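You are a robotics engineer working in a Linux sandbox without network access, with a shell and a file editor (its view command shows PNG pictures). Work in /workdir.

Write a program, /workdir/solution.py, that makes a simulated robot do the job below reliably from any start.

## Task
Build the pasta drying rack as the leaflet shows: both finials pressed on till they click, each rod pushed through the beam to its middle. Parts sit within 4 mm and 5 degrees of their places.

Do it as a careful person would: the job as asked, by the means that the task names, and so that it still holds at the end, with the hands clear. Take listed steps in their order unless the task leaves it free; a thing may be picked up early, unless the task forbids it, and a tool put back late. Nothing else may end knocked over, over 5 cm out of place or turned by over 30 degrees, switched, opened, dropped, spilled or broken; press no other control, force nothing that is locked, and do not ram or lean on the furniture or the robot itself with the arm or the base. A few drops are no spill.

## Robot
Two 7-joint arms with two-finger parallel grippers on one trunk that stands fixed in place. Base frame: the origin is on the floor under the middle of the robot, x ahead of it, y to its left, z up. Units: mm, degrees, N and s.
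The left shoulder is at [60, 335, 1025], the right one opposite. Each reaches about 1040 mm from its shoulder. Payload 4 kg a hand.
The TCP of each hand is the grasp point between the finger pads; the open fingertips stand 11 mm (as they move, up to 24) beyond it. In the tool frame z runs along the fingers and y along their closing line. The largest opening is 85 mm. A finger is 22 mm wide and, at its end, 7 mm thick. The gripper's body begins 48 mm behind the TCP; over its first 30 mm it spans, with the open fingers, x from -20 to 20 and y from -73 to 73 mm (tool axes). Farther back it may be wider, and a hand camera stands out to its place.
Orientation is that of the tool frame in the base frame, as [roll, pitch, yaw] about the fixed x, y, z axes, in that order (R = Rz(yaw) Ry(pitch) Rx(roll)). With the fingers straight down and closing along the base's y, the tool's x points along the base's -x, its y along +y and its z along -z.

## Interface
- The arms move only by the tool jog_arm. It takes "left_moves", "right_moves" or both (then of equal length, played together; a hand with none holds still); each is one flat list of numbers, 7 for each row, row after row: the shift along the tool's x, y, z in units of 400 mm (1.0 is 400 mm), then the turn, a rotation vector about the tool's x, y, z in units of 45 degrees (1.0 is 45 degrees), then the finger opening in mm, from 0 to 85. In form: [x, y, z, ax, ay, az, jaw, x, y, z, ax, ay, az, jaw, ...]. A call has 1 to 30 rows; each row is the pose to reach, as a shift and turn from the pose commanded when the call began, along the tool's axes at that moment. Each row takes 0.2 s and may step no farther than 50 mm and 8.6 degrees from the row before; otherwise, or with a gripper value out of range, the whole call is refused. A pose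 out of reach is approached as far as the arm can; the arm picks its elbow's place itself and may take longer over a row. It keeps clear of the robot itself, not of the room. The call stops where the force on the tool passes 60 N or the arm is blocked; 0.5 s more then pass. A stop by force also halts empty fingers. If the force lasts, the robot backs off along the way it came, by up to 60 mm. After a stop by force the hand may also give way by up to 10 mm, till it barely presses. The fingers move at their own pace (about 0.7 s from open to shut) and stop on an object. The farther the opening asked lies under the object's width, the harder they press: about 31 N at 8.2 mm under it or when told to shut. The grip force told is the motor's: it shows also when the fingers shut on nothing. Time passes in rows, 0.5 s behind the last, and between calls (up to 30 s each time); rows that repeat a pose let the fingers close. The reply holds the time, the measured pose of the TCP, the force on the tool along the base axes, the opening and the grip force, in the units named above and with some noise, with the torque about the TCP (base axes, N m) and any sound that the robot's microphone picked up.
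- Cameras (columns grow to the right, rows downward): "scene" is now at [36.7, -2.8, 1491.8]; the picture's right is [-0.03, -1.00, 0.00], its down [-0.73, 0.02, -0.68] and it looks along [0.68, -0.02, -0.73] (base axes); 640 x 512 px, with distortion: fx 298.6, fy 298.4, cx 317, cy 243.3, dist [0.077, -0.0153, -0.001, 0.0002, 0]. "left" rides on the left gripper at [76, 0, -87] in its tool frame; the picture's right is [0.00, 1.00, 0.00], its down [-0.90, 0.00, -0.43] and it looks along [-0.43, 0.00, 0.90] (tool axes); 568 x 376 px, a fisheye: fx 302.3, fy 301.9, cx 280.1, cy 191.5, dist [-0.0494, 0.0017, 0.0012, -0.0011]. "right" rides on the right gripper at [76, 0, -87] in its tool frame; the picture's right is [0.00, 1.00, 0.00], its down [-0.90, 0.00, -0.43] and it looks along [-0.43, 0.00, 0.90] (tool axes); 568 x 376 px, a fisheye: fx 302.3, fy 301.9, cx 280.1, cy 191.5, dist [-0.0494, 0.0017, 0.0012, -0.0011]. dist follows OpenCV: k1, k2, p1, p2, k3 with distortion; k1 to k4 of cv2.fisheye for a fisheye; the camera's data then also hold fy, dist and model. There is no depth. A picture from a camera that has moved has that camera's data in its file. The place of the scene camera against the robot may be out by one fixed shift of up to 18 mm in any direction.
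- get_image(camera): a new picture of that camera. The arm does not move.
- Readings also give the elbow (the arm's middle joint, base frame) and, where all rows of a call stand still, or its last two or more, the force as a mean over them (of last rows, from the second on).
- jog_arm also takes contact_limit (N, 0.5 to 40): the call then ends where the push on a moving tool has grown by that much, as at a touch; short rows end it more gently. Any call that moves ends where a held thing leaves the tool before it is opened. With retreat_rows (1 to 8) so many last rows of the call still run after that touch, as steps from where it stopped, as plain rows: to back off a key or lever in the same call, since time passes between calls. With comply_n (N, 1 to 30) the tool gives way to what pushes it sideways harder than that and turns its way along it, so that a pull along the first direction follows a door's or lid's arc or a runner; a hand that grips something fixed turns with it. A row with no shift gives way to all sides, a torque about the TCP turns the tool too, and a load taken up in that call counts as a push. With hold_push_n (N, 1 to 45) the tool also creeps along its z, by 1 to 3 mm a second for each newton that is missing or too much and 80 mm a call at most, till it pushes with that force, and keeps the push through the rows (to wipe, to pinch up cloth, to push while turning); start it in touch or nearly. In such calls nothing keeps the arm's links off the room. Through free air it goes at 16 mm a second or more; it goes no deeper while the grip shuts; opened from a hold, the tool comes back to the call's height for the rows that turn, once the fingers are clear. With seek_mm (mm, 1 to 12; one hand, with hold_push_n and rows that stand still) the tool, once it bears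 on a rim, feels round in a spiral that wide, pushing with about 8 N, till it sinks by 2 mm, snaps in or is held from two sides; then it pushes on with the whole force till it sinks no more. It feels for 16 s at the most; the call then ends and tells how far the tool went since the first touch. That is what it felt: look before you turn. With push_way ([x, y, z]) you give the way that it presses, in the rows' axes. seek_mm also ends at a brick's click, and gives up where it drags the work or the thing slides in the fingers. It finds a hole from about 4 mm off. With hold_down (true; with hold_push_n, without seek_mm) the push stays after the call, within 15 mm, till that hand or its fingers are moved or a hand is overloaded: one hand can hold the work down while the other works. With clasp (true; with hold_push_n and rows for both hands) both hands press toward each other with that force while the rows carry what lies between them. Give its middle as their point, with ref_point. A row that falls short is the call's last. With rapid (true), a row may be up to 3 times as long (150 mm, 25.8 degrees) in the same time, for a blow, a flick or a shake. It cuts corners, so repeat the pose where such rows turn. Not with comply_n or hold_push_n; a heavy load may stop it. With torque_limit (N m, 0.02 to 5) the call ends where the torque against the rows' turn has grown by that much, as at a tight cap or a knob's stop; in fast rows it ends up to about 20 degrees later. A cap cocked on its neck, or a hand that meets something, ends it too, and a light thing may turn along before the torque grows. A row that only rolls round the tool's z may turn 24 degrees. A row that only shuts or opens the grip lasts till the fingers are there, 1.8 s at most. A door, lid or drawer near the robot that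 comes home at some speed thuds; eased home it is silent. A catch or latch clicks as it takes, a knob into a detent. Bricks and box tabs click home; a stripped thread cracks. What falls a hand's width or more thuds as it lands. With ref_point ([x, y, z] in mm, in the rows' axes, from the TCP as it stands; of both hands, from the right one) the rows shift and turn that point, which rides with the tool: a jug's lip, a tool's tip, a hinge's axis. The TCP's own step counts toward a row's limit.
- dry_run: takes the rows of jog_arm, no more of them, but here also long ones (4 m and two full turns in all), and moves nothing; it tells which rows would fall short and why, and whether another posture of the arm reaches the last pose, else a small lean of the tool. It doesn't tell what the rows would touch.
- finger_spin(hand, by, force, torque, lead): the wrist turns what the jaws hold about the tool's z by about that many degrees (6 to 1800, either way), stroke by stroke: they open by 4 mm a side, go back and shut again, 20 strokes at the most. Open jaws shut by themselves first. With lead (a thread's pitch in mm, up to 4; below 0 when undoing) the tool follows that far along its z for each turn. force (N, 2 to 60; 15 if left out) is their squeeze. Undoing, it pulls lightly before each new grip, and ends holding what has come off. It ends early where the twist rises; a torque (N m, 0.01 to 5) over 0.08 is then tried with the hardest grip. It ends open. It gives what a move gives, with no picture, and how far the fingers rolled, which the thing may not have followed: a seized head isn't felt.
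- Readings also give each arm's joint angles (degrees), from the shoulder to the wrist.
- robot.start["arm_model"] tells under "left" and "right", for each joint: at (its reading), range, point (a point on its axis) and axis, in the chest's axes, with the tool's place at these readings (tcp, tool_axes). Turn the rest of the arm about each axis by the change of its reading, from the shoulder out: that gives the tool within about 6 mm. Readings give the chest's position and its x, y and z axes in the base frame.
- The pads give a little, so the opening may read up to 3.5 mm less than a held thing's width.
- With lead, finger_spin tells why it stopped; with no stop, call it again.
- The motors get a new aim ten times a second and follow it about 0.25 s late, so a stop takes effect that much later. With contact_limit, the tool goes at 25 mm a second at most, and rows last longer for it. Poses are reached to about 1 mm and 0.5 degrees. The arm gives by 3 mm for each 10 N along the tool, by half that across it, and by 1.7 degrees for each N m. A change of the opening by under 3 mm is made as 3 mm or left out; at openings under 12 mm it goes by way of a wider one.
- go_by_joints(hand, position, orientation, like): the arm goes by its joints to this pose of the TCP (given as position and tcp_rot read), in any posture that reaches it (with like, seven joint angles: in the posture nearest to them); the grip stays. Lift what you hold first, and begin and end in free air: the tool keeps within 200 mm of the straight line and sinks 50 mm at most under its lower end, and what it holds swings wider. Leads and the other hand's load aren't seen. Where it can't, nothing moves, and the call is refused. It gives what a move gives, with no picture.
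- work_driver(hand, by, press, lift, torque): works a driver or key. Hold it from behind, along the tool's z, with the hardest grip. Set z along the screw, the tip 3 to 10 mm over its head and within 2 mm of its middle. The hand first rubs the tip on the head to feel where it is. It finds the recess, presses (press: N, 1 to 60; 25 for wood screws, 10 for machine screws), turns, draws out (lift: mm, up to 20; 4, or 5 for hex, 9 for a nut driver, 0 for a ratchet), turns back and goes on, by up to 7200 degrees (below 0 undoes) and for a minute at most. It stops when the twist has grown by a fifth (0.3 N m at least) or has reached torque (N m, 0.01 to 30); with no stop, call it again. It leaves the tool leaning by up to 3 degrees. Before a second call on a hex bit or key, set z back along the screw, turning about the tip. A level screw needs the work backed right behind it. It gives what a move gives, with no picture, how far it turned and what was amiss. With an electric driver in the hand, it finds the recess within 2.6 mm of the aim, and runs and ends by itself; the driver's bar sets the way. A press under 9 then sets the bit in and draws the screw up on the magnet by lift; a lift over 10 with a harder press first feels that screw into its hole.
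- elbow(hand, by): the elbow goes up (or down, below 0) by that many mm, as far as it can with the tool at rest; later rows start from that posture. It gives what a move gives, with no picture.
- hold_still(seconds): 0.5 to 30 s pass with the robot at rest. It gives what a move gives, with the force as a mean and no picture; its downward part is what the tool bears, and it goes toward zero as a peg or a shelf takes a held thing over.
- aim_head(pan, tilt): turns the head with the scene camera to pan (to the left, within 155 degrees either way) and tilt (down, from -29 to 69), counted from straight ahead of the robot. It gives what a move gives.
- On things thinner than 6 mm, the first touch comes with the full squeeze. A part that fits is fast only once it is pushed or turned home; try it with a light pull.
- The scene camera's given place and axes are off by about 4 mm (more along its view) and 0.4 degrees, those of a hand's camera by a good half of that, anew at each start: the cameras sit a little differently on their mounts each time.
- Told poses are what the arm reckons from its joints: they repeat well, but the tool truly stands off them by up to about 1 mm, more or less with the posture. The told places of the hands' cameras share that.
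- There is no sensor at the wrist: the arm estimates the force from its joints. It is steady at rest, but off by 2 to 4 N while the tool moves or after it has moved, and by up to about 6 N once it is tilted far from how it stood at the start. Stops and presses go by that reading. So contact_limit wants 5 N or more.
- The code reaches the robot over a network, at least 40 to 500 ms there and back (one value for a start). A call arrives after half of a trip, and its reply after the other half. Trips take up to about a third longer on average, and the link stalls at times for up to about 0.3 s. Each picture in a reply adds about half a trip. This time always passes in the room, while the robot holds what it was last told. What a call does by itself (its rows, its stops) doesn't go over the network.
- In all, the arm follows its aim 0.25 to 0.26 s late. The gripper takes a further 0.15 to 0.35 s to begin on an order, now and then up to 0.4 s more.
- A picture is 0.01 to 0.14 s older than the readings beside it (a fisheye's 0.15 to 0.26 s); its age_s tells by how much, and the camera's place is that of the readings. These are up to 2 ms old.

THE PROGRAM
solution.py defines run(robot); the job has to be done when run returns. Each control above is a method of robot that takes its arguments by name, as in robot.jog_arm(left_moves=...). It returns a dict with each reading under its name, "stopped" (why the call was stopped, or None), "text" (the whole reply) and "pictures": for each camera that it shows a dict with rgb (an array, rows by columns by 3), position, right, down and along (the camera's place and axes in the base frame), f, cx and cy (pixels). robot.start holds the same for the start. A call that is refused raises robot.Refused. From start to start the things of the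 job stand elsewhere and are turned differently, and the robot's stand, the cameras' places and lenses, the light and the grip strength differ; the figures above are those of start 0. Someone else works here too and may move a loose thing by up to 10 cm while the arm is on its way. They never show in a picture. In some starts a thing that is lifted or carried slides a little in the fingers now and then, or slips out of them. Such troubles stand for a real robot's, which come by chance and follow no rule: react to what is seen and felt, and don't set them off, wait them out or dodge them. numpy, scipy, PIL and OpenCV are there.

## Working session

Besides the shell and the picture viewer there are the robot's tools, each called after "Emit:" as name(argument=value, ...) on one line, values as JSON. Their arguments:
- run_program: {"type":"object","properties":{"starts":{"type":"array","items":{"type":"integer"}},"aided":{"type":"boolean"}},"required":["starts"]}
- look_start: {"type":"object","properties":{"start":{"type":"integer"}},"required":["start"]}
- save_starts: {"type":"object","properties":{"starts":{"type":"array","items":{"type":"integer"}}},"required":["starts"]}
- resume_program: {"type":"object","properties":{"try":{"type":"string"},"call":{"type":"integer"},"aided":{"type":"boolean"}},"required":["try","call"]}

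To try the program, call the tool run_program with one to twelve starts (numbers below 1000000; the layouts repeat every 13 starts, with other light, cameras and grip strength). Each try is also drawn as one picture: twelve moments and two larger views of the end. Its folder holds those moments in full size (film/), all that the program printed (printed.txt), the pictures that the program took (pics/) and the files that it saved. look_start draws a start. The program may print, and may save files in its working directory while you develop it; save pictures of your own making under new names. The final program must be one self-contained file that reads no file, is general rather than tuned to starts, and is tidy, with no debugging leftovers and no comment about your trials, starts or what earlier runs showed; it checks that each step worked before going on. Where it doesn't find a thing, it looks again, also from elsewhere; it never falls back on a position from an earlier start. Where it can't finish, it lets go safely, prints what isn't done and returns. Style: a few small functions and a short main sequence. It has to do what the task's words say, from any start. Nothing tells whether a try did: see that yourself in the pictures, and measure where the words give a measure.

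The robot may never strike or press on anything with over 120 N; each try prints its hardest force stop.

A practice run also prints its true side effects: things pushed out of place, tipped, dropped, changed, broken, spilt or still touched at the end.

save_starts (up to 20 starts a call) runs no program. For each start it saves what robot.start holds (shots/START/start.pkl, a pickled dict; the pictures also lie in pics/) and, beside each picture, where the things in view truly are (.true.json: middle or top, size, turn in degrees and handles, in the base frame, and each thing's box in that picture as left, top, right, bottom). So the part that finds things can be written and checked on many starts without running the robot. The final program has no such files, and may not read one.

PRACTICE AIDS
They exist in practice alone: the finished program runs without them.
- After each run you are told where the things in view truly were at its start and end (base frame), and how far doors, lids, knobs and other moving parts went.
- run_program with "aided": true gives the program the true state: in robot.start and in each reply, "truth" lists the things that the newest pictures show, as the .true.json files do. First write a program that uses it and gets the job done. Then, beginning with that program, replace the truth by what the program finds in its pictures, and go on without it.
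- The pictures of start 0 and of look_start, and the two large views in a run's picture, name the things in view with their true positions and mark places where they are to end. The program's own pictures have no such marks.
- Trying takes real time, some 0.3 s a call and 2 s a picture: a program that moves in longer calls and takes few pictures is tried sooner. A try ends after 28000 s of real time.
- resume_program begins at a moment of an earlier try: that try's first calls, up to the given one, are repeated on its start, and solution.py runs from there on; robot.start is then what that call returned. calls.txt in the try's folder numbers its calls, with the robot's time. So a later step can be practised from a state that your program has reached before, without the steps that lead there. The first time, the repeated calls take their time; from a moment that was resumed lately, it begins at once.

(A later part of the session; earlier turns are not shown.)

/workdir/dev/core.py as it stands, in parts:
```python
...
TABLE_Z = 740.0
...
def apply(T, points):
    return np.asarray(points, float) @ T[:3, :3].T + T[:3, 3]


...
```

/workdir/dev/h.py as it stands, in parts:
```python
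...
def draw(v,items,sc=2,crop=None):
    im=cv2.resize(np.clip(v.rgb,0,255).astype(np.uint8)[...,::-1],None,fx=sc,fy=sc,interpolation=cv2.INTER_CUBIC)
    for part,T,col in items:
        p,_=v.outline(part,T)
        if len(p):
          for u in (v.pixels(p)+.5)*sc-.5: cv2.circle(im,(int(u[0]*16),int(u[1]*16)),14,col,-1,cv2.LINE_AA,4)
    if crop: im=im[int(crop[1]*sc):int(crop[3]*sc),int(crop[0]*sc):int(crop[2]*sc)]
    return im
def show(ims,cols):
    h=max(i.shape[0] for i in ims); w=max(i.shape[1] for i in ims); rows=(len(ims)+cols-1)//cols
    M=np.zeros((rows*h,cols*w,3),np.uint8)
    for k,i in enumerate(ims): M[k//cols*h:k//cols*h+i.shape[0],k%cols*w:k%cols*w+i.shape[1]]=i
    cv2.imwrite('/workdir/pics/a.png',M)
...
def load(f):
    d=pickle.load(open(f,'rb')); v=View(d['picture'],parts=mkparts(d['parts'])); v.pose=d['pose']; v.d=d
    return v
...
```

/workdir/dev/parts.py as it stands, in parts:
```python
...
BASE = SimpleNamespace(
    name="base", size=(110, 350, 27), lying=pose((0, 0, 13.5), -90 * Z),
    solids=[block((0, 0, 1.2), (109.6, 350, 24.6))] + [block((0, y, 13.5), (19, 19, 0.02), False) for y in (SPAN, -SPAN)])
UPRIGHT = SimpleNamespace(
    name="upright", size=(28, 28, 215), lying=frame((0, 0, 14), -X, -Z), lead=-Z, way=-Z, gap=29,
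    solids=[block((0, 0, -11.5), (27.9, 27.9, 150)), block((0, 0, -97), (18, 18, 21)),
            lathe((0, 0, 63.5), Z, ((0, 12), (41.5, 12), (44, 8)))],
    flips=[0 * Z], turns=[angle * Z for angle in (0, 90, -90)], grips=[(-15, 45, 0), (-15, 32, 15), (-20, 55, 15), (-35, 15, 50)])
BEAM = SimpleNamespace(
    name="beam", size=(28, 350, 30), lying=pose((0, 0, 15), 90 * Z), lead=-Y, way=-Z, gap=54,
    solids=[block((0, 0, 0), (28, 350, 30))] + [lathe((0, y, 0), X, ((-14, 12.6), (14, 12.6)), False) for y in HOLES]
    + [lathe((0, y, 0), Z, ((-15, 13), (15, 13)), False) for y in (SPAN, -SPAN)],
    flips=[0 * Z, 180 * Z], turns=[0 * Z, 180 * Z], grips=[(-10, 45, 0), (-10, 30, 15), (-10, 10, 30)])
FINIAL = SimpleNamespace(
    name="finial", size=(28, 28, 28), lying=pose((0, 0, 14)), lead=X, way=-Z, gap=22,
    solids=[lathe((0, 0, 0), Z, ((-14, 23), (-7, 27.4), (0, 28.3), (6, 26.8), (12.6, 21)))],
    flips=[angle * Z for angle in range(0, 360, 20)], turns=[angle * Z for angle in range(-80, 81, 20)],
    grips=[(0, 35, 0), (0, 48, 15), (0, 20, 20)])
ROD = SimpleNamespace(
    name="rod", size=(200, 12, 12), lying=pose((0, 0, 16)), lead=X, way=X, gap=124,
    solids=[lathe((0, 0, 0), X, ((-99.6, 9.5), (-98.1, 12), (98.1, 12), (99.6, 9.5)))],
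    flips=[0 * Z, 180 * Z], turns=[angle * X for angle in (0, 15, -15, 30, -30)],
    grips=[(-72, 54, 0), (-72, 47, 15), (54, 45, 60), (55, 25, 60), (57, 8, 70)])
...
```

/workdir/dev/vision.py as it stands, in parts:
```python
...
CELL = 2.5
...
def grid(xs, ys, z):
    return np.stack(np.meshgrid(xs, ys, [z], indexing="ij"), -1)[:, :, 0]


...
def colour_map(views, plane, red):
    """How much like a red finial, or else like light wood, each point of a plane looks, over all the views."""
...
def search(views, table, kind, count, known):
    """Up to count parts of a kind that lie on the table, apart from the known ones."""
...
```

```bash
cd /workdir/dev; ls; wc -l *.py; cat core.py
```

```text
ba.pkl
cam.py
core.py
dbg.py
e1.py
e10.py
e2.py
e3.py
e4.py
e5.py
e6.py
e7.py
e8.py
e9.py
exp.py
h.py
job.py
kin.py
lay.py
lib0.py
mk.sh
mont.py
mount0.pkl
old
parts.py
pk.py
t1.py
t10.py
t11.py
t12.py
t13.py
t14.py
t2.py
t3.py
t4.py
t5.py
t6.py
t7.py
t8.py
t9.py
vision.py
   46 cam.py
  229 core.py
   41 dbg.py
   24 e1.py
    5 e10.py
   24 e2.py
   21 e3.py
   57 e4.py
   22 e5.py
   20 e6.py
   39 e7.py
   14 e8.py
   15 e9.py
   29 exp.py
   39 h.py
  100 job.py
   46 kin.py
   14 lay.py
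   47 lib0.py
   11 mont.py
   86 parts.py
   12 pk.py
   16 t1.py
   30 t10.py
   12 t11.py
   10 t12.py
   14 t13.py
   13 t14.py
   23 t2.py
   11 t3.py
   30 t4.py
   12 t5.py
   32 t6.py
   49 t7.py
   13 t8.py
   19 t9.py
  181 vision.py
 1406 total
from functools import lru_cache
from types import SimpleNamespace

import cv2
import numpy as np
from scipy import linalg, ndimage
from scipy.spatial import ConvexHull
from scipy.spatial.transform import Rotation

X, Y, Z = np.eye(3)
RNG = np.random.default_rng(0)
TABLE_Z = 740.0


class Trouble(Exception):
    """A step did not come off."""


# ---------------------------------------------------------------- poses (4 x 4 matrices, mm and degrees)

def unit(v):
    return np.asarray(v, float) / np.linalg.norm(v, axis=-1, keepdims=True)


def heading(angle):
    return np.array([np.cos(np.radians(angle)), np.sin(np.radians(angle)), 0])


def pose(at=(0, 0, 0), turn=(0, 0, 0)):
    T = np.eye(4)
    T[:3, :3], T[:3, 3] = Rotation.from_rotvec(turn, degrees=True).as_matrix(), at
    return T


def frame(at, z, x):
    T, y = pose(at), unit(np.cross(z, x))
    T[:3, :3] = np.column_stack([np.cross(y, unit(z)), y, unit(z)])
    return T


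def inv(T):
    return np.linalg.inv(T)


def apply(T, points):
    return np.asarray(points, float) @ T[:3, :3].T + T[:3, 3]


def turn_of(T):
    return Rotation.from_matrix(T[:3, :3]).as_rotvec(degrees=True)


def apart(A, B):
    """The distance and the angle between two poses."""
    return np.linalg.norm(A[:3, 3] - B[:3, 3]), np.linalg.norm(turn_of(inv(A) @ B))


def box(T, size):
    return inv(T), np.asarray(size, float) / 2


def stick(a, b, width):
    return box(frame((a + b) / 2, b - a, (1, 2, 3)), (width, width, np.linalg.norm(b - a)))


def distance(points, boxes):
    """Distance of each point from each box."""
    T, half = map(np.array, zip(*boxes))
    local = (points @ T[:, :3, :3].reshape(-1, 3).T).reshape(*points.shape[:-1], -1, 3) + T[:, :3, 3]
    out = np.abs(local) - half
    return np.linalg.norm(np.maximum(out, 0), axis=-1) + np.minimum(out.max(-1), 0)


# ---------------------------------------------------------------- an arm: its model, planning and moves

LINK_STEPS = np.linspace(0, 1, 7)[1:]
WRIST_BALLS = np.array([(0, 0, -255, 52), (0, 0, -205, 48), (0, 0, -160, 46), (0, 0, -118, 46), (70, 24, -152, 28),
                        (70, -24, -152, 28), (-45, 0, -100, 24), (81, 0, -98, 23)], float)
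FINGER_BALLS = np.array([(0, s * y, z, r) for s in (1, -1) for y, z, r in ((42, -65, 36), (48, -28, 30), (25, 5, 30))])
USUAL_ANGLES = np.transpose([(-90, 90), (0, 80), (-110, 110), (30, 130), (-170, 170), (-100, 100), (-170, 170)])


def effort(a, b):
    """How far apart postures are, the joints near the shoulder counting most."""
    return np.linalg.norm(np.subtract(a, b) * (3, 3, 2, 2, 1, 1, 0.5), axis=-1)


class Arm:
    """One arm; `part` is what it holds, and `held` is the pose of that in the tool frame."""

    def __init__(self, robot, side):
        self.robot, self.side, self.other, self.part, self.held, self.jaw = robot, side, None, None, None, 85.0
        model, chest = robot.start["arm_model"][side], np.array(robot.start["chest position"])
        self.zero, self.range = np.array(model["at"]), np.array(model["range"])
        self.points, self.axes = chest + model["point"], unit(model["axis"])
        self.tool = frame(chest + model["tcp"], model["tool_axes"][2], model["tool_axes"][0])
        self.read(robot.start)

    def read(self, reply):
        at, rot, self.force, self.width, self.q = (
            np.array(reply[f"{self.side}_{key}"], float) for key in ("position", "tcp_rot", "force", "width", "joint angles"))
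        self.pose, self.reply = pose(at, Rotation.from_euler("xyz", rot, degrees=True).as_rotvec(degrees=True)), reply
        if self.part:
            self.part.pose = self.pose @ self.held

    def forward(self, q):
        """Tool place and axes, and the joints' places and axes, for rows of joint angles."""
        R, shift, points, axes = np.tile(np.eye(3), (len(q), 1, 1)), np.zeros((len(q), 3)), [], []
        for point, axis, angle in zip(self.points, self.axes, np.radians(q - self.zero).T):
            points.append(R @ point + shift)
            axes.append(R @ axis)
            R = R @ Rotation.from_rotvec(np.outer(angle, axis)).as_matrix()
            shift = points[-1] - R @ point
        return R @ self.tool[:3, 3] + shift, R @ self.tool[:3, :3], np.stack(points, 1), np.stack(axes, 1)

    def solve(self, T, q, steps):
        """Damped least squares from each row of q toward the tool pose T; gives the angles and what is left."""
        for _ in range(steps):
            at, R, points, axes = self.forward(q)
            miss = np.hstack([T[:3, 3] - at, 300 * Rotation.from_matrix(T[:3, :3] @ R.transpose(0, 2, 1)).as_rotvec()])
            J = np.concatenate([np.cross(axes, at[:, None] - points), 300 * axes], 2)
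            step = np.degrees(J @ np.linalg.solve(J.transpose(0, 2, 1) @ J + 300 * np.eye(6), miss[..., None]))[..., 0]
            q = np.clip(q + step / np.maximum(1, np.abs(step).max(1, keepdims=True) / 30), *self.range.T)
        return q, np.linalg.norm(miss, axis=1)

    def balls(self, q, hand=True):
        """Balls that hold the arm, with or without its fingers and load, for rows of joint angles."""
        at, R, points, _ = self.forward(q)
        local = np.vstack([WRIST_BALLS, FINGER_BALLS]) if hand else WRIST_BALLS
        if hand and self.part:
            size = np.array(self.part.kind.size)
            line = np.outer(np.linspace(-0.5, 0.5, 12), size - size.min())
            local = np.vstack([local, np.column_stack([apply(self.held, line), np.full(12, 0.7 * size.min())])])
        links = [points[:, a, None] + LINK_STEPS[:, None] * (points[:, b] - points[:, a])[:, None] for a, b in ((1, 3), (3, 5))]
        centres = np.concatenate(links + [at[:, None] + local[:, :3] @ R.transpose(0, 2, 1)], 1)
        return centres, np.concatenate([np.full(6, 65), np.full(6, 58), local[:, 3]])

    def room(self, q, boxes, hand=True):
        """Free room in mm from the arm to each box and to the other arm, for rows of joint angles."""
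        centres, radii = self.balls(q, hand)
        (others,), other_radii = self.other.balls(self.other.q[None])
        between = (np.linalg.norm(centres[:, :, None] - others, axis=-1) - other_radii).min(-1) - 10
        return (np.dstack([distance(centres, boxes), between]) - radii[:, None]).min(1)

    def posture(self, poses, boxes):
        """Cost and joint angles of the best posture at poses[0] from which straight moves reach the other poses."""
        if not all(250 < np.linalg.norm(apply(T, -310 * Z) - self.points[1]) < 735 for T in poses):
            return np.inf, None
        first, miss = self.solve(poses[0], np.vstack([self.q, RNG.uniform(*USUAL_ANGLES, (70, 7))]), 22)
        first = q = first[miss < 1]
        if not len(q):
            return np.inf, None
        room, slack = self.room(q, boxes).min(1), np.full(len(q), 30.0)
        for T in poses:
            q, miss = self.solve(T, q, 6)
            room = np.minimum(room, self.room(q, boxes, hand=False).min(1) + 5)
            slack = np.minimum(slack, np.minimum(q - self.range[:, 0], self.range[:, 1] - q).min(1) - 99 * (miss > 1))
        cost = 0.06 * np.abs(first - self.q).sum(1) + 0.1 * (30 - slack) ** 2 + 0.02 * np.maximum(45 - room, 0) ** 2
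        cost += 0.03 * np.maximum(1250 - self.forward(q)[2][:, 3, 2], 0)
        between = self.room(np.linspace(self.q, first, 6).reshape(-1, 7), boxes).min(1).reshape(6, -1)
        cost += (between[0].clip(max=10) - between.min(0)).clip(0, 60)
        cost[(slack < 10) | (room < 12)] = np.inf
        return cost.min(), first[cost.argmin()]

    def route(self, goal, boxes):
        """Postures from here to goal, joined by free straight ways in joint space (two random trees, then short cuts)."""
        ends = np.array([self.q, goal])
        tight = self.room(ends, boxes).clip(max=10) - 4

        def advance(a, b):
            q = np.linspace(a, b, int(effort(a, b) / 5) + 2)
            need = (tight + 0.3 * np.linalg.norm(q[:, None] - ends, axis=-1, keepdims=True)).min(1).clip(max=30)
            free = (self.room(q, boxes) >= need).all(1)
            return b if free.all() else q[int(0.8 * free.argmin())]

        trees, target = ([[ends[0]]], [[ends[1]]]), ends[1]
        for attempt in range(1500):
            for tree in trees[::(-1) ** attempt]:
                way = tree[effort(np.array([way[-1] for way in tree]), target).argmin()]
                aim, target = target, advance(way[-1], target)
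                tree.append(way + [target])
            if target is aim:
                break
            target = ends[0] + RNG.uniform() * (ends[1] - ends[0]) + RNG.normal(0, min(12 + attempt / 10, 45), 7)
            target = target.clip(self.range[:, 0] + 10, self.range[:, 1] - 10)
            target[3] = max(target[3], 30)
        else:
            raise Trouble(f"the {self.side} arm finds no free way")
        way = trees[0][-1] + trees[1][-1][-2::-1]
        for attempt in range(120):
            i, k = np.sort(RNG.choice(len(way) - 1, 2))
            a, b = (way[n] + share * (way[n + 1] - way[n]) for n, share in zip((i, k), RNG.uniform(-0.5, 1.5, 2).clip(0, 1)))
            short = way[:i + 1] + [a, b] + way[k + 1:]
            short = np.array([way[0]] + [q for before, q in zip(short, short[1:]) if effort(before, q) > 0.01])
            if i < k and (effort(short[1:], short[:-1]) + 15).sum() < (effort(way[1:], way[:-1]) + 15).sum() and advance(a, b) is b:
                way = list(short)
        return way

    def travel(self, goal, boxes):
        """Go through free air to these joint angles."""
        for attempt in range(6):
            way = self.route(goal, boxes)
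            try:
                for a, b in zip(way, way[1:]):
                    pieces = int(np.abs((b - a) / (50, 50, 60, 60, 90, 70, 180)).max()) + 1 + attempt
                    for q in np.linspace(a, b, pieces + 1)[1:]:
                        self.swing(q)
                return
            except self.robot.Refused:
                continue
        raise Trouble(f"the {self.side} arm finds no way")

    def swing(self, q):
        (at,), (R,), _, _ = self.forward(q[None])
        rot = Rotation.from_matrix(R).as_euler("xyz", degrees=True)
        self.read(self.robot.go_by_joints(hand=self.side, position=at.tolist(), orientation=rot.tolist(), like=q.tolist()))
        if self.reply["stopped"]:
            raise Trouble(self.reply["stopped"])

    def move(self, T=None, jaw=None, step=30.0, rest=0, **options):
        """Straight move to T; true if it was not stopped."""
        way = np.eye(4) if T is None else inv(self.pose) @ T
        row = np.concatenate([way[:3, 3] / 400, turn_of(way) / 45])
        count = int(max(np.linalg.norm(row[:3]) * 400 / step, np.linalg.norm(row[3:]) * 45 / 7)) + 1
        self.jaw = self.jaw if jaw is None else float(jaw)
        shares = np.concatenate([np.linspace(0, 1, min(count, 30 - rest) + 1)[1:], np.ones(rest)])
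        rows = [float(v) for share in shares for v in (*row * share, self.jaw)]
        self.read(self.robot.jog_arm(**{self.side + "_moves": rows}, **options))
        return not self.reply["stopped"]
```

```bash
cd /workdir/dev; cat parts.py vision.py
```

```text
# ---------------------------------------------------------------- shapes: convex solids, in each part's own frame

class Solid:
    """A convex body: its faces, and marks along its edges with the two faces that meet there."""

    def __init__(self, corners, hides=True):
        hull, marks = ConvexHull(corners), []
        self.corners, self.hides, self.faces = hull.points, hides, np.unique(hull.equations.round(5), axis=0)
        for i, k in np.ndindex(hull.neighbors.shape):
            one, two = hull.equations[[i, hull.neighbors[i, k]], :3]
            if i < hull.neighbors[i, k] and one @ two < 0.9999:
                a, b = hull.points[np.delete(hull.simplices[i], k)]
                count = int(np.linalg.norm(b - a) / 4) + 1
                marks += [(a + (b - a) * (n + 0.5) / count, (b - a) / count, one, two) for n in range(count)]
        self.marks = np.array(marks)

    def covers(self, eye, points):
        """Which of the points this body hides from the eye."""
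        start = self.faces[:, :3] @ eye + self.faces[:, 3] + 0.3
        change = (points - eye) @ self.faces[:, :3].T
        share = -start / np.where(change == 0, 1e-9, change)
        return np.where(change < 0, share, 0).max(1) < np.where(change >= 0, share, 1).min(1).clip(max=1)


def block(at, size, hides=True):
    return Solid(np.add(at, (np.array(list(np.ndindex(2, 2, 2))) - 0.5) * size), hides)


def lathe(at, axis, profile, hides=True):
    """A turned body from pairs of (place along the axis, diameter)."""
    rings = [d / 2 * heading(angle) + h * Z for h, d in profile for angle in range(0, 360, 15)]
    return Solid(apply(frame(at, axis, Y), rings), hides)


@lru_cache
def fingers(opening):
    tip = 11 + 13 * np.sqrt(1 - min(opening / 86, 1) ** 2)
    return [block((0, side * (opening / 2 + np.mean(y)), tip + np.mean(z)), (2 * x, np.ptp(y), np.ptp(z))) for side in (1, -1)
            for x, y, z in ((11, (0, 7), (-40, 0)), (9, (7, 13), (-40, -6)), (16, (3, 24), (-62, -40)), (19, (14, 48), (-70, -44)))]


PAD = ((11.9, 43.65, -25), (11.9, 43.65, 6.5), (7.4, 43.45, 12.8), (-7.6, 42.75, 11.2), (-10.6, 42.65, 8.2), (-10.6, 42.65, -26.5))
OPEN_PADS = SimpleNamespace(solids=[Solid([(x, side * (y + t), z) for x, y, z in PAD for t in (0, 0.02)]) for side in (1, -1)])


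# ---------------------------------------------------------------- the parts of the rack
#
# lying: the pose in which it lies on the table, its length along x.  lead: the axis along which the hand leans.
# flips, turns: the turns that leave it the same, for taking it up and for seating it.
# grips: (place along lead, lean of the hand, cost).  way, gap: how and from how far it goes into its seat.

SPAN, HOLES = 150.0, 33.0 * np.arange(3.5, -4, -1)
BASE = SimpleNamespace(
    name="base", size=(110, 350, 27), lying=pose((0, 0, 13.5), -90 * Z),
    solids=[block((0, 0, 1.2), (109.6, 350, 24.6))] + [block((0, y, 13.5), (19, 19, 0.02), False) for y in (SPAN, -SPAN)])
UPRIGHT = SimpleNamespace(
    name="upright", size=(28, 28, 215), lying=frame((0, 0, 14), -X, -Z), lead=-Z, way=-Z, gap=29,
    solids=[block((0, 0, -11.5), (27.9, 27.9, 150)), block((0, 0, -97), (18, 18, 21)),
            lathe((0, 0, 63.5), Z, ((0, 12), (41.5, 12), (44, 8)))],
    flips=[0 * Z], turns=[angle * Z for angle in (0, 90, -90)], grips=[(-15, 45, 0), (-15, 32, 15), (-20, 55, 15), (-35, 15, 50)])
BEAM = SimpleNamespace(
    name="beam", size=(28, 350, 30), lying=pose((0, 0, 15), 90 * Z), lead=-Y, way=-Z, gap=54,
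    solids=[block((0, 0, 0), (28, 350, 30))] + [lathe((0, y, 0), X, ((-14, 12.6), (14, 12.6)), False) for y in HOLES]
    + [lathe((0, y, 0), Z, ((-15, 13), (15, 13)), False) for y in (SPAN, -SPAN)],
    flips=[0 * Z, 180 * Z], turns=[0 * Z, 180 * Z], grips=[(-10, 45, 0), (-10, 30, 15), (-10, 10, 30)])
FINIAL = SimpleNamespace(
    name="finial", size=(28, 28, 28), lying=pose((0, 0, 14)), lead=X, way=-Z, gap=22,
    solids=[lathe((0, 0, 0), Z, ((-14, 23), (-7, 27.4), (0, 28.3), (6, 26.8), (12.6, 21)))],
    flips=[angle * Z for angle in range(0, 360, 20)], turns=[angle * Z for angle in range(-80, 81, 20)],
    grips=[(0, 35, 0), (0, 48, 15), (0, 20, 20)])
ROD = SimpleNamespace(
    name="rod", size=(200, 12, 12), lying=pose((0, 0, 16)), lead=X, way=X, gap=124,
    solids=[lathe((0, 0, 0), X, ((-99.6, 9.5), (-98.1, 12), (98.1, 12), (99.6, 9.5)))],
    flips=[0 * Z, 180 * Z], turns=[angle * X for angle in (0, 15, -15, 30, -30)],
    grips=[(-72, 54, 0), (-72, 47, 15), (54, 45, 60), (55, 25, 60), (57, 8, 70)])

# The leaflet's steps in order, each with its seat in the base's frame (x away from the robot, y along the base).
STEPS = ([(UPRIGHT, pose((0, y, 100))) for y in (SPAN, -SPAN)] + [(BEAM, pose((0, 0, 178.5)))]
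         + [(FINIAL, pose((0, y, 207.5))) for y in (SPAN, -SPAN)] + [(ROD, pose((0, y, 178.5))) for y in HOLES])


class Part:
    def __init__(self, kind, at):
        self.kind, self.pose = kind, at


# ---------------------------------------------------------------- pictures

CELL = 2.5


class View:
    """A picture with its camera; `parts` lists what is known to hide things in it."""

    def __init__(self, picture, mount=np.eye(4), parts=()):
        self.rgb = cv2.GaussianBlur(picture["rgb"].astype(np.float32), (0, 0), 0.6)
        self.pose = frame(picture["position"], picture["along"], picture["right"]) @ mount
        self.focal, self.middle = np.array([picture["f"], picture["fy"]]), np.array([picture["cx"], picture["cy"]])
        self.dist, self.fisheye, self.parts = picture["dist"], picture["model"] == "fisheye", parts

    def pixels(self, points):
        p, k = apply(inv(self.pose), points), self.dist
        radius = np.hypot(p[..., :1], p[..., 1:2]) + 1e-9
        angle, way = np.arctan2(radius, p[..., 2:]), p[..., :2] / radius
        if self.fisheye:
            flat = way * angle * np.polyval([*k[::-1], 1], angle ** 2)
        else:
            r, slant = np.tan(np.minimum(angle, 1.1)), np.array([k[3], k[2]])
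            flat = way * r * np.polyval([k[4], k[1], k[0], 1], r * r) + r * r * (slant + 2 * way * (way @ slant)[..., None])
        return np.where(angle < 0.98, flat * self.focal + self.middle, -999)

    def colours(self, pixels):
        """Colours at these pixels; not a number outside the picture."""
        return cv2.remap(self.rgb, pixels.astype(np.float32), None, cv2.INTER_LINEAR, borderValue=(np.nan,) * 3)

    def tints(self, grid):
        """Redness, yellowness and brightness (as logarithms) at a grid of points."""
        red, green, blue = np.log(self.colours(self.pixels(grid)) + 8).transpose(2, 0, 1)
        return np.array([red - green, green - blue, red])

    def outline(self, part, T):
        """The visible edge marks of a part at pose T: their places and their steps along the edge."""
        marks = np.concatenate([solid.marks for solid in part.kind.solids])
        sight = unit(apply(inv(T), self.pose[:3, 3]) - marks[:, 0])
        facing = np.einsum("nij,nj->ni", marks[:, 2:], sight)
        sharp = np.einsum("ni,ni->n", marks[:, 2], marks[:, 3]) < 0.3
        marks = marks[(facing.prod(1) < 0) | (sharp & (facing.min(1) > 0.15))]
        points = apply(T, marks[:, 0])
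        seen = np.isfinite(self.colours(self.pixels(points)[None])[0, :, 0])
        for other in [Part(part.kind, T)] + [other for other in self.parts if other is not part]:
            eye, local = apply(inv(other.pose), self.pose[:3, 3]), apply(inv(other.pose), points)
            for solid in other.kind.solids:
                if solid.hides:
                    seen &= ~solid.covers(eye, local)
        return points[seen], marks[seen, 1] @ T[:3, :3].T

    def edges(self, points, steps, reach):
        """Edge strength along each mark's normal, in half pixels from -reach to reach; and the normals."""
        at = self.pixels(points)
        along = unit(self.pixels(points + 0.01 * steps) - at + 1e-9)
        normal = along[:, ::-1] * (1, -1)
        line = at[:, None] + np.arange(-reach - 0.5, reach + 1, 0.5)[:, None] * normal[:, None]
        colour = np.mean([self.colours(line + side * along[:, None]) for side in (-1.5, 0, 1.5)], 0)
        change = (colour[:, 2:] - colour[:, :-2]) @ np.array([(0.33, 3, 0), (0.33, -3, 1.5), (0.33, 0, -1.5)])
        return np.nan_to_num(np.linalg.norm(change, axis=-1)), normal

    def fit(self, part, slack, pivot=None):
        """The pose near a part's own at which its edges match the picture, and the share of them that do.

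        slack: how far it may be off (mm and degrees) along and about the axes of pivot."""
        pivot = pose(part.pose[:3, 3]) if pivot is None else pivot
        slack, change, local = np.array(slack, float), np.zeros(6), inv(pivot) @ part.pose
        nudges = [pivot @ pose(*nudge.reshape(2, 3)) @ inv(pivot) for nudge in 0.01 * np.eye(6)]
        for turn, reach in enumerate((40, 12, 3, 3, 3, 3, 3, 3)):
            points, steps = self.outline(part, pivot @ pose(*change.reshape(2, 3)) @ local)
            if len(points) < 12:
                return part.pose, 0.0
            at, (strength, normal) = self.pixels(points), self.edges(points, steps, reach)
            slope = np.array([((self.pixels(apply(M, points)) - at) * normal).sum(1) for M in nudges]).T
            slope, prior = np.where(np.abs(slope) < 1, 100 * slope, 0), np.diag(slack ** -2)
            length = np.linalg.norm(self.pixels(points + 0.01 * steps) - at, axis=1).clip(0, 0.05) / 0.05
            known = slope.T * length @ slope + prior
            worth = length * (slope @ inv(known) * slope).sum(1)
            worth = worth / worth.sum() + length / length.sum()
            if turn < 2:
                change = best_vote(strength, slope, worth / 2, change, slack, slack / (1, 4)[turn])
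                continue
            offset, height = nearest_peak(strength)
            weight = length * height / (height + 12) / (1 + (offset / max(3 / turn, 0.5)) ** 2) ** 2
            change = change + np.linalg.solve(slope.T * weight @ slope + prior, slope.T * weight @ offset - prior @ change)
        match = (np.abs(offset) < 1.2) & (height > 6)
        self.weakest = linalg.eigvalsh(slope.T * (length * match) @ slope + prior, known)[0]
        return pivot @ pose(*change.reshape(2, 3)) @ local, np.average(match, weights=worth)


def best_vote(strength, slope, weight, change, slack, spread):
    """Search the changes of a pose, coarse to fine, for the one that puts most marks on an edge."""
    votes, middle = strength / (strength + 15), strength.shape[1] // 2
    trials = change + RNG.normal(0, spread, (2500, 6)) * (np.arange(2500) > 0)[:, None]
    for blur in (5, 3, 2, 1):
        soft = ndimage.gaussian_filter1d(ndimage.maximum_filter1d(votes, blur, axis=1), blur, axis=1)
        index = (middle + 0.5 + 2 * (trials - change) @ slope.T).clip(0, 2 * middle).astype(int)
        score = soft[np.arange(len(soft)), index] @ weight - 0.004 * ((trials / slack) ** 2).sum(1)
        best, spread = trials[np.argsort(-score)[:30]], spread / 2.5
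        trials = np.vstack([best, np.repeat(best, 30, 0) + RNG.normal(0, spread / 2, (900, 6))])
    return best[0]


def nearest_peak(strength):
    """Offset in pixels and height of the edge that each mark most likely belongs to."""
    before, here, after = strength[:, :-2], strength[:, 1:-1], strength[:, 2:]
    offset = (np.arange(here.shape[1]) - here.shape[1] // 2 + (after - before) / (2 * np.maximum(2 * here - before - after, 1e-6))) / 2
    height = here * (here > before) * (here >= after) * (before * after > 0)
    pick = np.arange(len(here)), (height / (1 + offset ** 2 / 2)).argmax(1)
    return np.where(height[pick] > 0, offset[pick], 9), height[pick]


def grid(xs, ys, z):
    return np.stack(np.meshgrid(xs, ys, [z], indexing="ij"), -1)[:, :, 0]


def find_table(views):
    """The frame of the green table: at its front right corner, x across it and y along it."""
    plane, points = grid(np.arange(-400, 1600, 5), np.arange(-1000, 1600, 5), TABLE_Z), []
    for view in views:
        red, yellow, _ = ndimage.gaussian_filter(view.tints(plane), (0, 1, 1))
        patches, _ = ndimage.label(ndimage.binary_opening((yellow - red > 0.24) & (red < 0), iterations=2))
        points += list(plane[(patches > 0) & (np.bincount(patches.ravel())[patches] > 300)])
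    if len(points) < 8000:
        return None
    points = np.array(points)
    yaw = min(np.arange(-80, 80, 0.25), key=lambda angle: np.ptp(points @ heading(angle)))
    local = apply(pose(turn=-yaw * Z), points)
    return pose(turn=yaw * Z) @ pose(local.min(0) * (1, 1, 0)) if abs(np.ptp(local[:, 0]) - 715) < 40 else None


def colour_map(views, plane, red):
    """How much like a red finial, or else like light wood, each point of a plane looks, over all the views."""
    total, weight = 0, 1e-6
    for view in views:
        tints = view.tints(plane)
        green = (tints[0] < np.nanpercentile(tints[0], 30)) & (tints[2] > np.nanpercentile(tints[2], 25))
        redness, yellow, bright = np.nan_to_num(tints - np.median(tints[:, green], 1)[:, None, None], nan=-1)
        likeness = ((redness - yellow - 0.35) / 0.25).clip(0, 1)
        if not red:
            likeness = np.minimum.reduce([(redness - 0.12) / 0.14, yellow / 0.1, (bright + 0.15) / 0.35, 1 - likeness]).clip(0, 1)
        seen = (bright > -0.8) * (400 / np.linalg.norm(plane - view.pose[:3, 3], axis=-1)) ** 4
        total, weight = total + seen * likeness, weight + seen
    return (total / weight).astype(np.float32)


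def footprint(kind, T, shape):
    """A part at pose T as seen from above, on a map with cells of CELL mm."""
    image = np.zeros(shape, np.uint8)
    for solid in kind.solids:
        cv2.fillConvexPoly(image, cv2.convexHull((apply(T, solid.corners)[:, 1::-1] * 16 / CELL).astype(np.int32)), 1, shift=4)
    return image > 0


def search(views, table, kind, count, known):
    """Up to count parts of a kind that lie on the table, apart from the known ones."""
    plane = apply(table, grid(np.arange(0, 600, CELL), np.arange(0, 1250, CELL), TABLE_Z + kind.lying[2, 3] + min(kind.size) / 4))
    image, found = colour_map(views, plane, kind is FINIAL), []
    for part in known:
        if part.pose[2, 3] < TABLE_Z + 40:
            image[ndimage.binary_dilation(footprint(part.kind, inv(table) @ part.pose, image.shape), iterations=2)] = 0
    half, yaws, scores = int(max(kind.size) / 2 / CELL) + 10, range(0, 360 if kind is UPRIGHT else 180, 3), []
    for yaw in yaws:
        inside = footprint(kind, pose((half * CELL, half * CELL, 0), yaw * Z) @ kind.lying, (2 * half + 1,) * 2)
        ring = np.abs(ndimage.distance_transform_edt(~inside) - 4) < 2.1
        scores.append(cv2.filter2D(image, -1, inside / inside.sum() - ring / ring.sum(), borderType=cv2.BORDER_CONSTANT))
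    score, best = np.max(scores, 0), np.argmax(scores, 0)
    for _ in range(count + 5):
        cell = np.unravel_index(score.argmax(), score.shape)
        if len(found) == count or score[cell] < 0.35:
            break
        part = Part(kind, table @ pose((cell[0] * CELL, cell[1] * CELL, TABLE_Z), yaws[best[cell]] * Z) @ kind.lying)
        print('   cand',kind.name,round(float(score[cell]),2),end=' ')
        score[ndimage.binary_dilation(footprint(kind, inv(table) @ part.pose, image.shape), iterations=5)] = 0
        view = max(views, key=lambda view: len(view.outline(part, part.pose)[0]) / np.linalg.norm((view.pose - part.pose)[:3, 3]))
        part.pose, share = view.fit(part, (4, 4, 1, 0.2, 0.2, 2))
        print(round(share,2),round(getattr(view,'weakest',0),2))
        if share > 0.5:
            found.append(part)
    return found
```

```bash
cd /workdir/dev; cat job.py dbg.py h.py lay.py t14.py e10.py mk.sh
```

```text
# ---------------------------------------------------------------- the workplace

BRANCHES = (((-399, 52, 1355), (-219, 199, 1267)), ((-345, 36, 1422), (-134, 152, 1455)), ((-345, 36, 1422), (-209, 103, 1626)),
            ((-304, 2, 968), (-132, 120, 935)), ((-304, 2, 968), (-82, 15, 1030)), ((-345, 36, 1422), (-519, -43, 1100)))


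def furniture(table):
    """Boxes to keep out of: the table, the wall, the leaflets, other people's things, the plant and the robot's head."""
    zones = ((pose((357, 1300, 640)), (715, 2600, 200)), (pose((800, 1000, 1300)), (300, 3000, 1200)),
             (pose((405, 1450, 740), 20 * Y) @ pose((150, 0, 140)), (300, 2300, 300)), (pose((357, 1900, 800)), (715, 1400, 140)))
    return ([box(table @ T, size) for T, size in zones] + [stick(*apply(table, ends), 50) for ends in BRANCHES]
            + [box(pose((-30, 0, 1200)), (140, 140, 900)), box(pose((0, 0, 1530)), (260, 260, 200))])


def cheapest(options, price):
    """Of (cost so far, ...) options, the one for which that cost and price(...) come to the least; with its plan."""
    best = np.inf, None
    for cost, *option in sorted(options, key=lambda option: option[0]):
        if cost + 20 < best[0]:
            more, plan = price(*option)
            best = min(best, (cost + more, plan), key=lambda pair: pair[0])
    return best


class Cell:
    """The robot and what it knows of the table: the loose parts, and the built ones from the base on."""

    def __init__(self, robot):
        self.robot, self.loose, self.built = robot, [], []
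        self.arms = left, right = Arm(robot, "left"), Arm(robot, "right")
        left.other, right.other = right, left
        self.table = self.locate_table()
        self.fixed = furniture(self.table)
        for arm in self.arms:
            self.calibrate(arm, robot.start["pictures"][arm.side])
            arm.home = self.resting_posture(arm)
            self.park(arm)

    def locate_table(self):
        views, (pan, tilt) = [View(self.robot.start["pictures"]["scene"])], self.robot.start["head pan, tilt"]
        for turn in (-25, 25, -50):
            self.robot.aim_head(pan=pan + turn, tilt=45)
            self.robot.hold_still(seconds=0.5)
            views.append(View(self.robot.get_image(camera="scene")["pictures"]["scene"]))
            table = find_table(views)
            if table is not None:
                return table
        raise Trouble("the table is not in sight")

    def calibrate(self, arm, picture):
        """Find how the hand's camera sits on its mount, from the open finger pads in its picture."""
        view = View(picture)
        pads, share = view.fit(Part(OPEN_PADS, arm.pose), (3, 3, 3, 0.1, 0.1, 0.1), arm.pose)
        arm.mount = inv(view.pose) @ arm.pose @ inv(pads) @ view.pose

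    def boxes(self, *but):
        return self.fixed + [box(part.pose, part.kind.size) for part in self.loose + self.built if part not in but]

    def reach(self, arm, poses):
        cost, q = arm.posture(poses, self.boxes())
        return cost, (arm, q, poses)

    def travel(self, arm, q):
        arm.travel(q, self.boxes() + [box(self.table @ pose((357, 1300, 740)), (715, 2600, 70))])

    def resting_posture(self, arm):
        """A posture near the arm's own, with the hand on its own side and away from the work."""
        work, options = apply(self.table, (300, 590, 1030)), []
        for shift in grid(range(-300, 201, 100), range(-300, 301, 100), 0).reshape(-1, 3):
            at = arm.pose[:3, 3] * (1, 1, 0) + shift + 1030 * Z
            cost = 0.3 * max(540 - np.linalg.norm(at - work), 0) + 0.15 * max(380 - at[1] * np.sign(arm.points[1, 1]), 0)
            options.append((cost + 0.1 * np.linalg.norm(shift), arm, [frame(at, -Z, arm.pose[:3, 0])]))
        plan = cheapest(options, self.reach)[1]
        return plan[1] if plan else arm.q

    def park(self, arm):
        if np.abs(arm.q - arm.home).max() > 15:
            self.travel(arm, arm.home)

    def look(self, arm):
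        arm.read(self.robot.hold_still(seconds=0.5))
        hands = [Part(SimpleNamespace(solids=fingers(round(float(a.width)))), a.pose) for a in self.arms]
        held = [a.part for a in self.arms if a.part]
        picture = self.robot.get_image(camera=arm.side)["pictures"][arm.side]
        return View(picture, arm.mount, hands + held + self.loose + self.built)

    def peek(self, spot):
        """A picture from above of a spot on the table, by whichever hand gets there best."""
        options = [(abs(yaw) / 3 + lean + 0.05 * np.linalg.norm(apply(self.table, (*spot, 1025)) - arm.points[1]), arm,
                    [self.table @ pose((*spot, TABLE_Z + 30), yaw * Z) @ pose(turn=-lean * Y) @ frame((-70, 0, 310), -Z, -X)])
                   for arm in self.arms for yaw in (0, 30, -30, 60, -60) for lean in (0, 15, 30)]
        plan = cheapest(options, self.reach)[1]
        if not plan:
            return []
        arm, q, _ = plan
        self.park(arm.other)
        self.travel(arm, q)
        return [self.look(arm)]


import pickle
_LOG=open('log.txt','w')
def log(*a): print(*a,file=_LOG,flush=True)
def LOG(a, tag, extra=''):
    r = a.reply; h = a.side
    more = {k: v for k, v in r.items() if k not in ('stopped', 'text', 't', 'truth', 'pictures') and not k.startswith(('left_', 'right_', 'chest', 'head', 'left joints', 'right joints', 'stopped'))}
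    log(f"  {r['t']:6.1f} {h[0]} {tag} {r[h+'_position']} F{r[h+'_force']} w{r[h+'_width']}/{r[h+'_finger_force']} q{np.round(a.q).astype(int).tolist()} {extra} {(r['stopped'] or '')[:110]} {more or ''}")
def _wrap(cls, name, after):
    old = getattr(cls, name)
    def new(self, *a, **k):
        try: out = old(self, *a, **k)
        except Exception as e:
            log('  EXC', name, type(e).__name__, str(e)[:150]); raise
        after(self, out, a, k); return out
    setattr(cls, name, new)
def r1(v,n=1): return np.round(v,n).tolist()
def six(T): return np.concatenate([T[:3,3],turn_of(T)])
_wrap(Arm, 'swing', lambda s, o, a, k: LOG(s, 'gbj', 'dq %d'%np.abs(a[0]-s.q).max()))
_wrap(Arm, 'move', lambda s, o, a, k: LOG(s, 'move', ('e%s'%r1(six(inv(a[0])@s.pose)) if a and a[0] is not None else '')+(' cl' if 'contact_limit' in k else '')))
NV=[0]
_init=View.__init__
def _vinit(self,picture,*a,**k):
    _init(self,picture,*a,**k); self.picture=picture; self.number=NV[0]; NV[0]+=1
View.__init__=_vinit
_fit=View.fit
def _vfit(self,part,slack,pivot=None):
    self.weakest=0
    T,share=_fit(self,part,slack,pivot)
    P=pose(part.pose[:3,3]) if pivot is None else pivot
    name=getattr(part.kind,'name','pads')
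    log(f"     fit v{self.number} {name} share {share:.2f} weak {self.weakest:.2f} d{r1(six(inv(P)@T@inv(part.pose)@P))} at {r1(T[:3,3])}")
    if not hasattr(self,'fits'): self.fits=[]
    self.fits.append(dict(name=name,before=part.pose,after=T,slack=slack,pivot=pivot,share=share,weak=self.weakest,parts=[(getattr(p.kind,'name',None) or float(p.kind.solids[0].corners[:,1].min()*2),p.pose) for p in self.parts if p is not part]))
    save(self)
    return T,share
View.fit=_vfit
def save(v):
    pickle.dump(dict(picture=v.picture,pose=v.pose,fits=getattr(v,'fits',[]),truth=getattr(v,'truth',None),parts=[(getattr(p.kind,'name',None) or float(p.kind.solids[0].corners[:,1].min()*2),p.pose) for p in v.parts]),open('v%03d.pkl'%v.number,'wb'))
_wrap(Cell,'look',lambda s,o,a,k:(log('     look v%d'%o.number),save(o)))
import sys,pickle,glob,json,time,os
sys.path.insert(0,'/workdir/dev')
exec(''.join(open('/workdir/dev/%s.py'%n).read() for n in ('core','parts','vision','job')))
from lay import things
np.set_printoptions(precision=2,suppress=True,linewidth=200)
KINDS={k.name:k for k in (BASE,UPRIGHT,BEAM,FINIAL,ROD)}; KINDS['pads']=OPEN_PADS
def start(s): return pickle.load(open(f'/workdir/shots/{s}/start.pkl','rb'))
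def draw(v,items,sc=2,crop=None):
    im=cv2.resize(np.clip(v.rgb,0,255).astype(np.uint8)[...,::-1],None,fx=sc,fy=sc,interpolation=cv2.INTER_CUBIC)
    for part,T,col in items:
        p,_=v.outline(part,T)
        if len(p):
          for u in (v.pixels(p)+.5)*sc-.5: cv2.circle(im,(int(u[0]*16),int(u[1]*16)),14,col,-1,cv2.LINE_AA,4)
    if crop: im=im[int(crop[1]*sc):int(crop[3]*sc),int(crop[0]*sc):int(crop[2]*sc)]
    return im
def show(ims,cols):
    h=max(i.shape[0] for i in ims); w=max(i.shape[1] for i in ims); rows=(len(ims)+cols-1)//cols
    M=np.zeros((rows*h,cols*w,3),np.uint8)
    for k,i in enumerate(ims): M[k//cols*h:k//cols*h+i.shape[0],k%cols*w:k%cols*w+i.shape[1]]=i
    cv2.imwrite('/workdir/pics/a.png',M)
def six(T): return np.concatenate([T[:3,3],turn_of(T)])
def mkparts(l): return [Part(KINDS[n] if isinstance(n,str) else SimpleNamespace(solids=fingers(round(abs(n)))),T) for n,T in l]
def load(f):
    d=pickle.load(open(f,'rb')); v=View(d['picture'],parts=mkparts(d['parts'])); v.pose=d['pose']; v.d=d
    return v
class FakeRobot:
    class Refused(Exception): pass
    def __init__(self,s): self.start=start(s)
def fake(s,log=False):
    """Cell whose arms move by the model alone."""
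    c=Cell.__new__(Cell); r=c.robot=FakeRobot(s); c.loose=[]; c.built=[]
    c.arms=L,R=Arm(r,'left'),Arm(r,'right'); L.other,R.other=R,L
    c.table=find_table([View(r.start['pictures']['scene'])]); c.fixed=furniture(c.table); c.path=[]
    def setq(a,q):
        a.q=q; (at,),(Rm,),_,_=a.forward(q[None]); a.pose=frame(at,Rm[:,2],Rm[:,0]); c.path.append((a.side[0],*at.round().astype(int).tolist()))
        if a.part: a.part.pose=a.pose@a.held
    for a in c.arms: a.swing=lambda q,a=a:setq(a,q)
    c.setq=setq
    return c
import json,glob,pickle,numpy as np
def things(s):
    out={}
    for f in sorted(glob.glob(f'/workdir/shots/{s}/pics/*.true.json')):
        for t in json.load(open(f))['things']:
            out[(t['name'],tuple(t['centre']))]=t
    return list(out.values())
if __name__=='__main__':
  for s in range(13):
    st=pickle.load(open(f'/workdir/shots/{s}/start.pkl','rb'))
    print('START',s,'L',st['left_position'],'R',st['right_position'],st['head pan, tilt'])
    T=things(s)
    for n in ('base','beam','upright','finial','rod'):
        print('   ',n,[(int(t['centre'][0]),int(t['centre'][1]),int(t['yaw'])) for t in T if n in t['name']])
from h import *
import io,contextlib
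for s in (0,1,2,3,4,5,6,7,8,9,10,12):
    d=f'/workdir/runs/019_start{s}/'; table=pickle.load(open(d+'table.pkl','rb')); vs=[load(d+f'v00{i}.pkl') for i in (4,5,6)]
    known=[]; t=time.time(); T=things(s); out=[]; buf=io.StringIO()
    for kind,n in ((BASE,1),(BEAM,1),(UPRIGHT,2),(FINIAL,2),(ROD,8)):
        b=io.StringIO()
        with contextlib.redirect_stdout(b): f=search(vs,table,kind,n+1,known)
        known+=f
        v=np.array([l.split()[2:] for l in b.getvalue().splitlines()],float)
        e=[min(np.linalg.norm(p.pose[:3,3]-x['centre']) for x in T if kind.name in x['name'] and 'rest' not in x['name']) for p in f]
        out.append(f"{kind.name}:{len(f)} e{max(e):.1f} {v[:n].min(0).tolist()} {v[n:].max(0).tolist() if len(v)>n else ''}")
    print(s,round(time.time()-t,1),' | '.join(out))
def run(robot):
    c=Cell(robot); print(r1(six(c.table)))
    pickle.dump(c.table,open('table.pkl','wb'))
    for spot in ((260,910),(260,590),(260,270)): c.peek(spot)
    for a in c.arms: c.park(a)
#!/bin/sh
cd /workdir/dev && cat core.py parts.py vision.py job.py dbg.py $1.py > ../solution.py
```

View /workdir/start0/pics/000_scene.png

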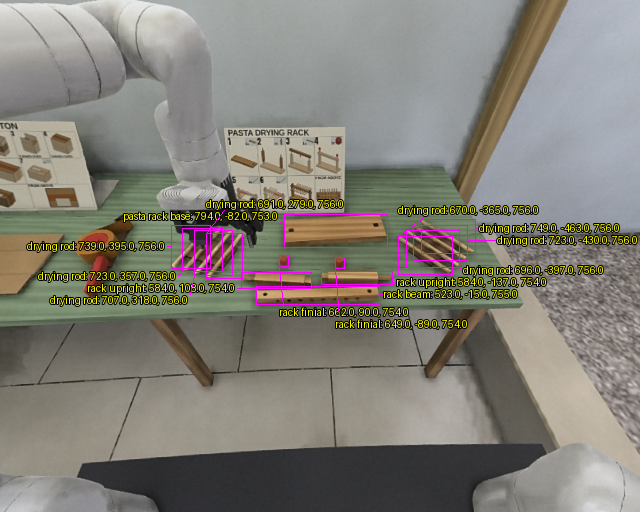

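```bash
cd /workdir/dev; cat > t15.py <<'E'
from h import *
s=0
d=f'/workdir/runs/019_start{s}/'; table=pickle.load(open(d+'table.pkl','rb')); vs=[load(d+f'v00{i}.pkl') for i in (4,5,6)]
known=[]
for kind,n in ((BASE,1),(BEAM,1),(UPRIGHT,2),(FINIAL,2),(ROD,8)):
    f=search(vs,table,kind,n+1,known); known+=f
plane = apply(table, grid(np.arange(0, 600, CELL), np.arange(0, 1250, CELL), TABLE_Z + 20))
a=colour_map(vs,plane,False); b=colour_map(vs,plane,True)
ims=[cv2.cvtColor((x*255).astype(np.uint8)[::-1,::-1],cv2.COLOR_GRAY2BGR) for x in (a,b)]
show([draw(v,[(p,p.pose,(0,0,255)) for p in known],1) for v in vs]+ims,3)
E
python3 t15.py
```

```text
   cand base 0.94 1.0 0.98
   cand base 0.44 0.53 0.09
   cand upright 0.43 0.35 0.23
   cand upright 0.42 0.4 0.22
   cand upright 0.41 0.4 0.31
   cand upright 0.4 0.38 0.31
   cand upright 0.4 0.53 0.23
   cand upright 0.36 0.35 0.23
   cand finial 0.78 1.0 1.0
   cand finial 0.78 1.0 1.0
   cand finial 0.71 0.64 0.53
   cand rod 0.78 0.97 0.87
   cand rod 0.77 0.96 0.93
   cand rod 0.76 0.87 0.4
   cand rod 0.74 0.91 0.6
   cand rod 0.7 0.86 0.29
   cand rod 0.6 0.95 0.78
   cand rod 0.49 1.0 1.0
```

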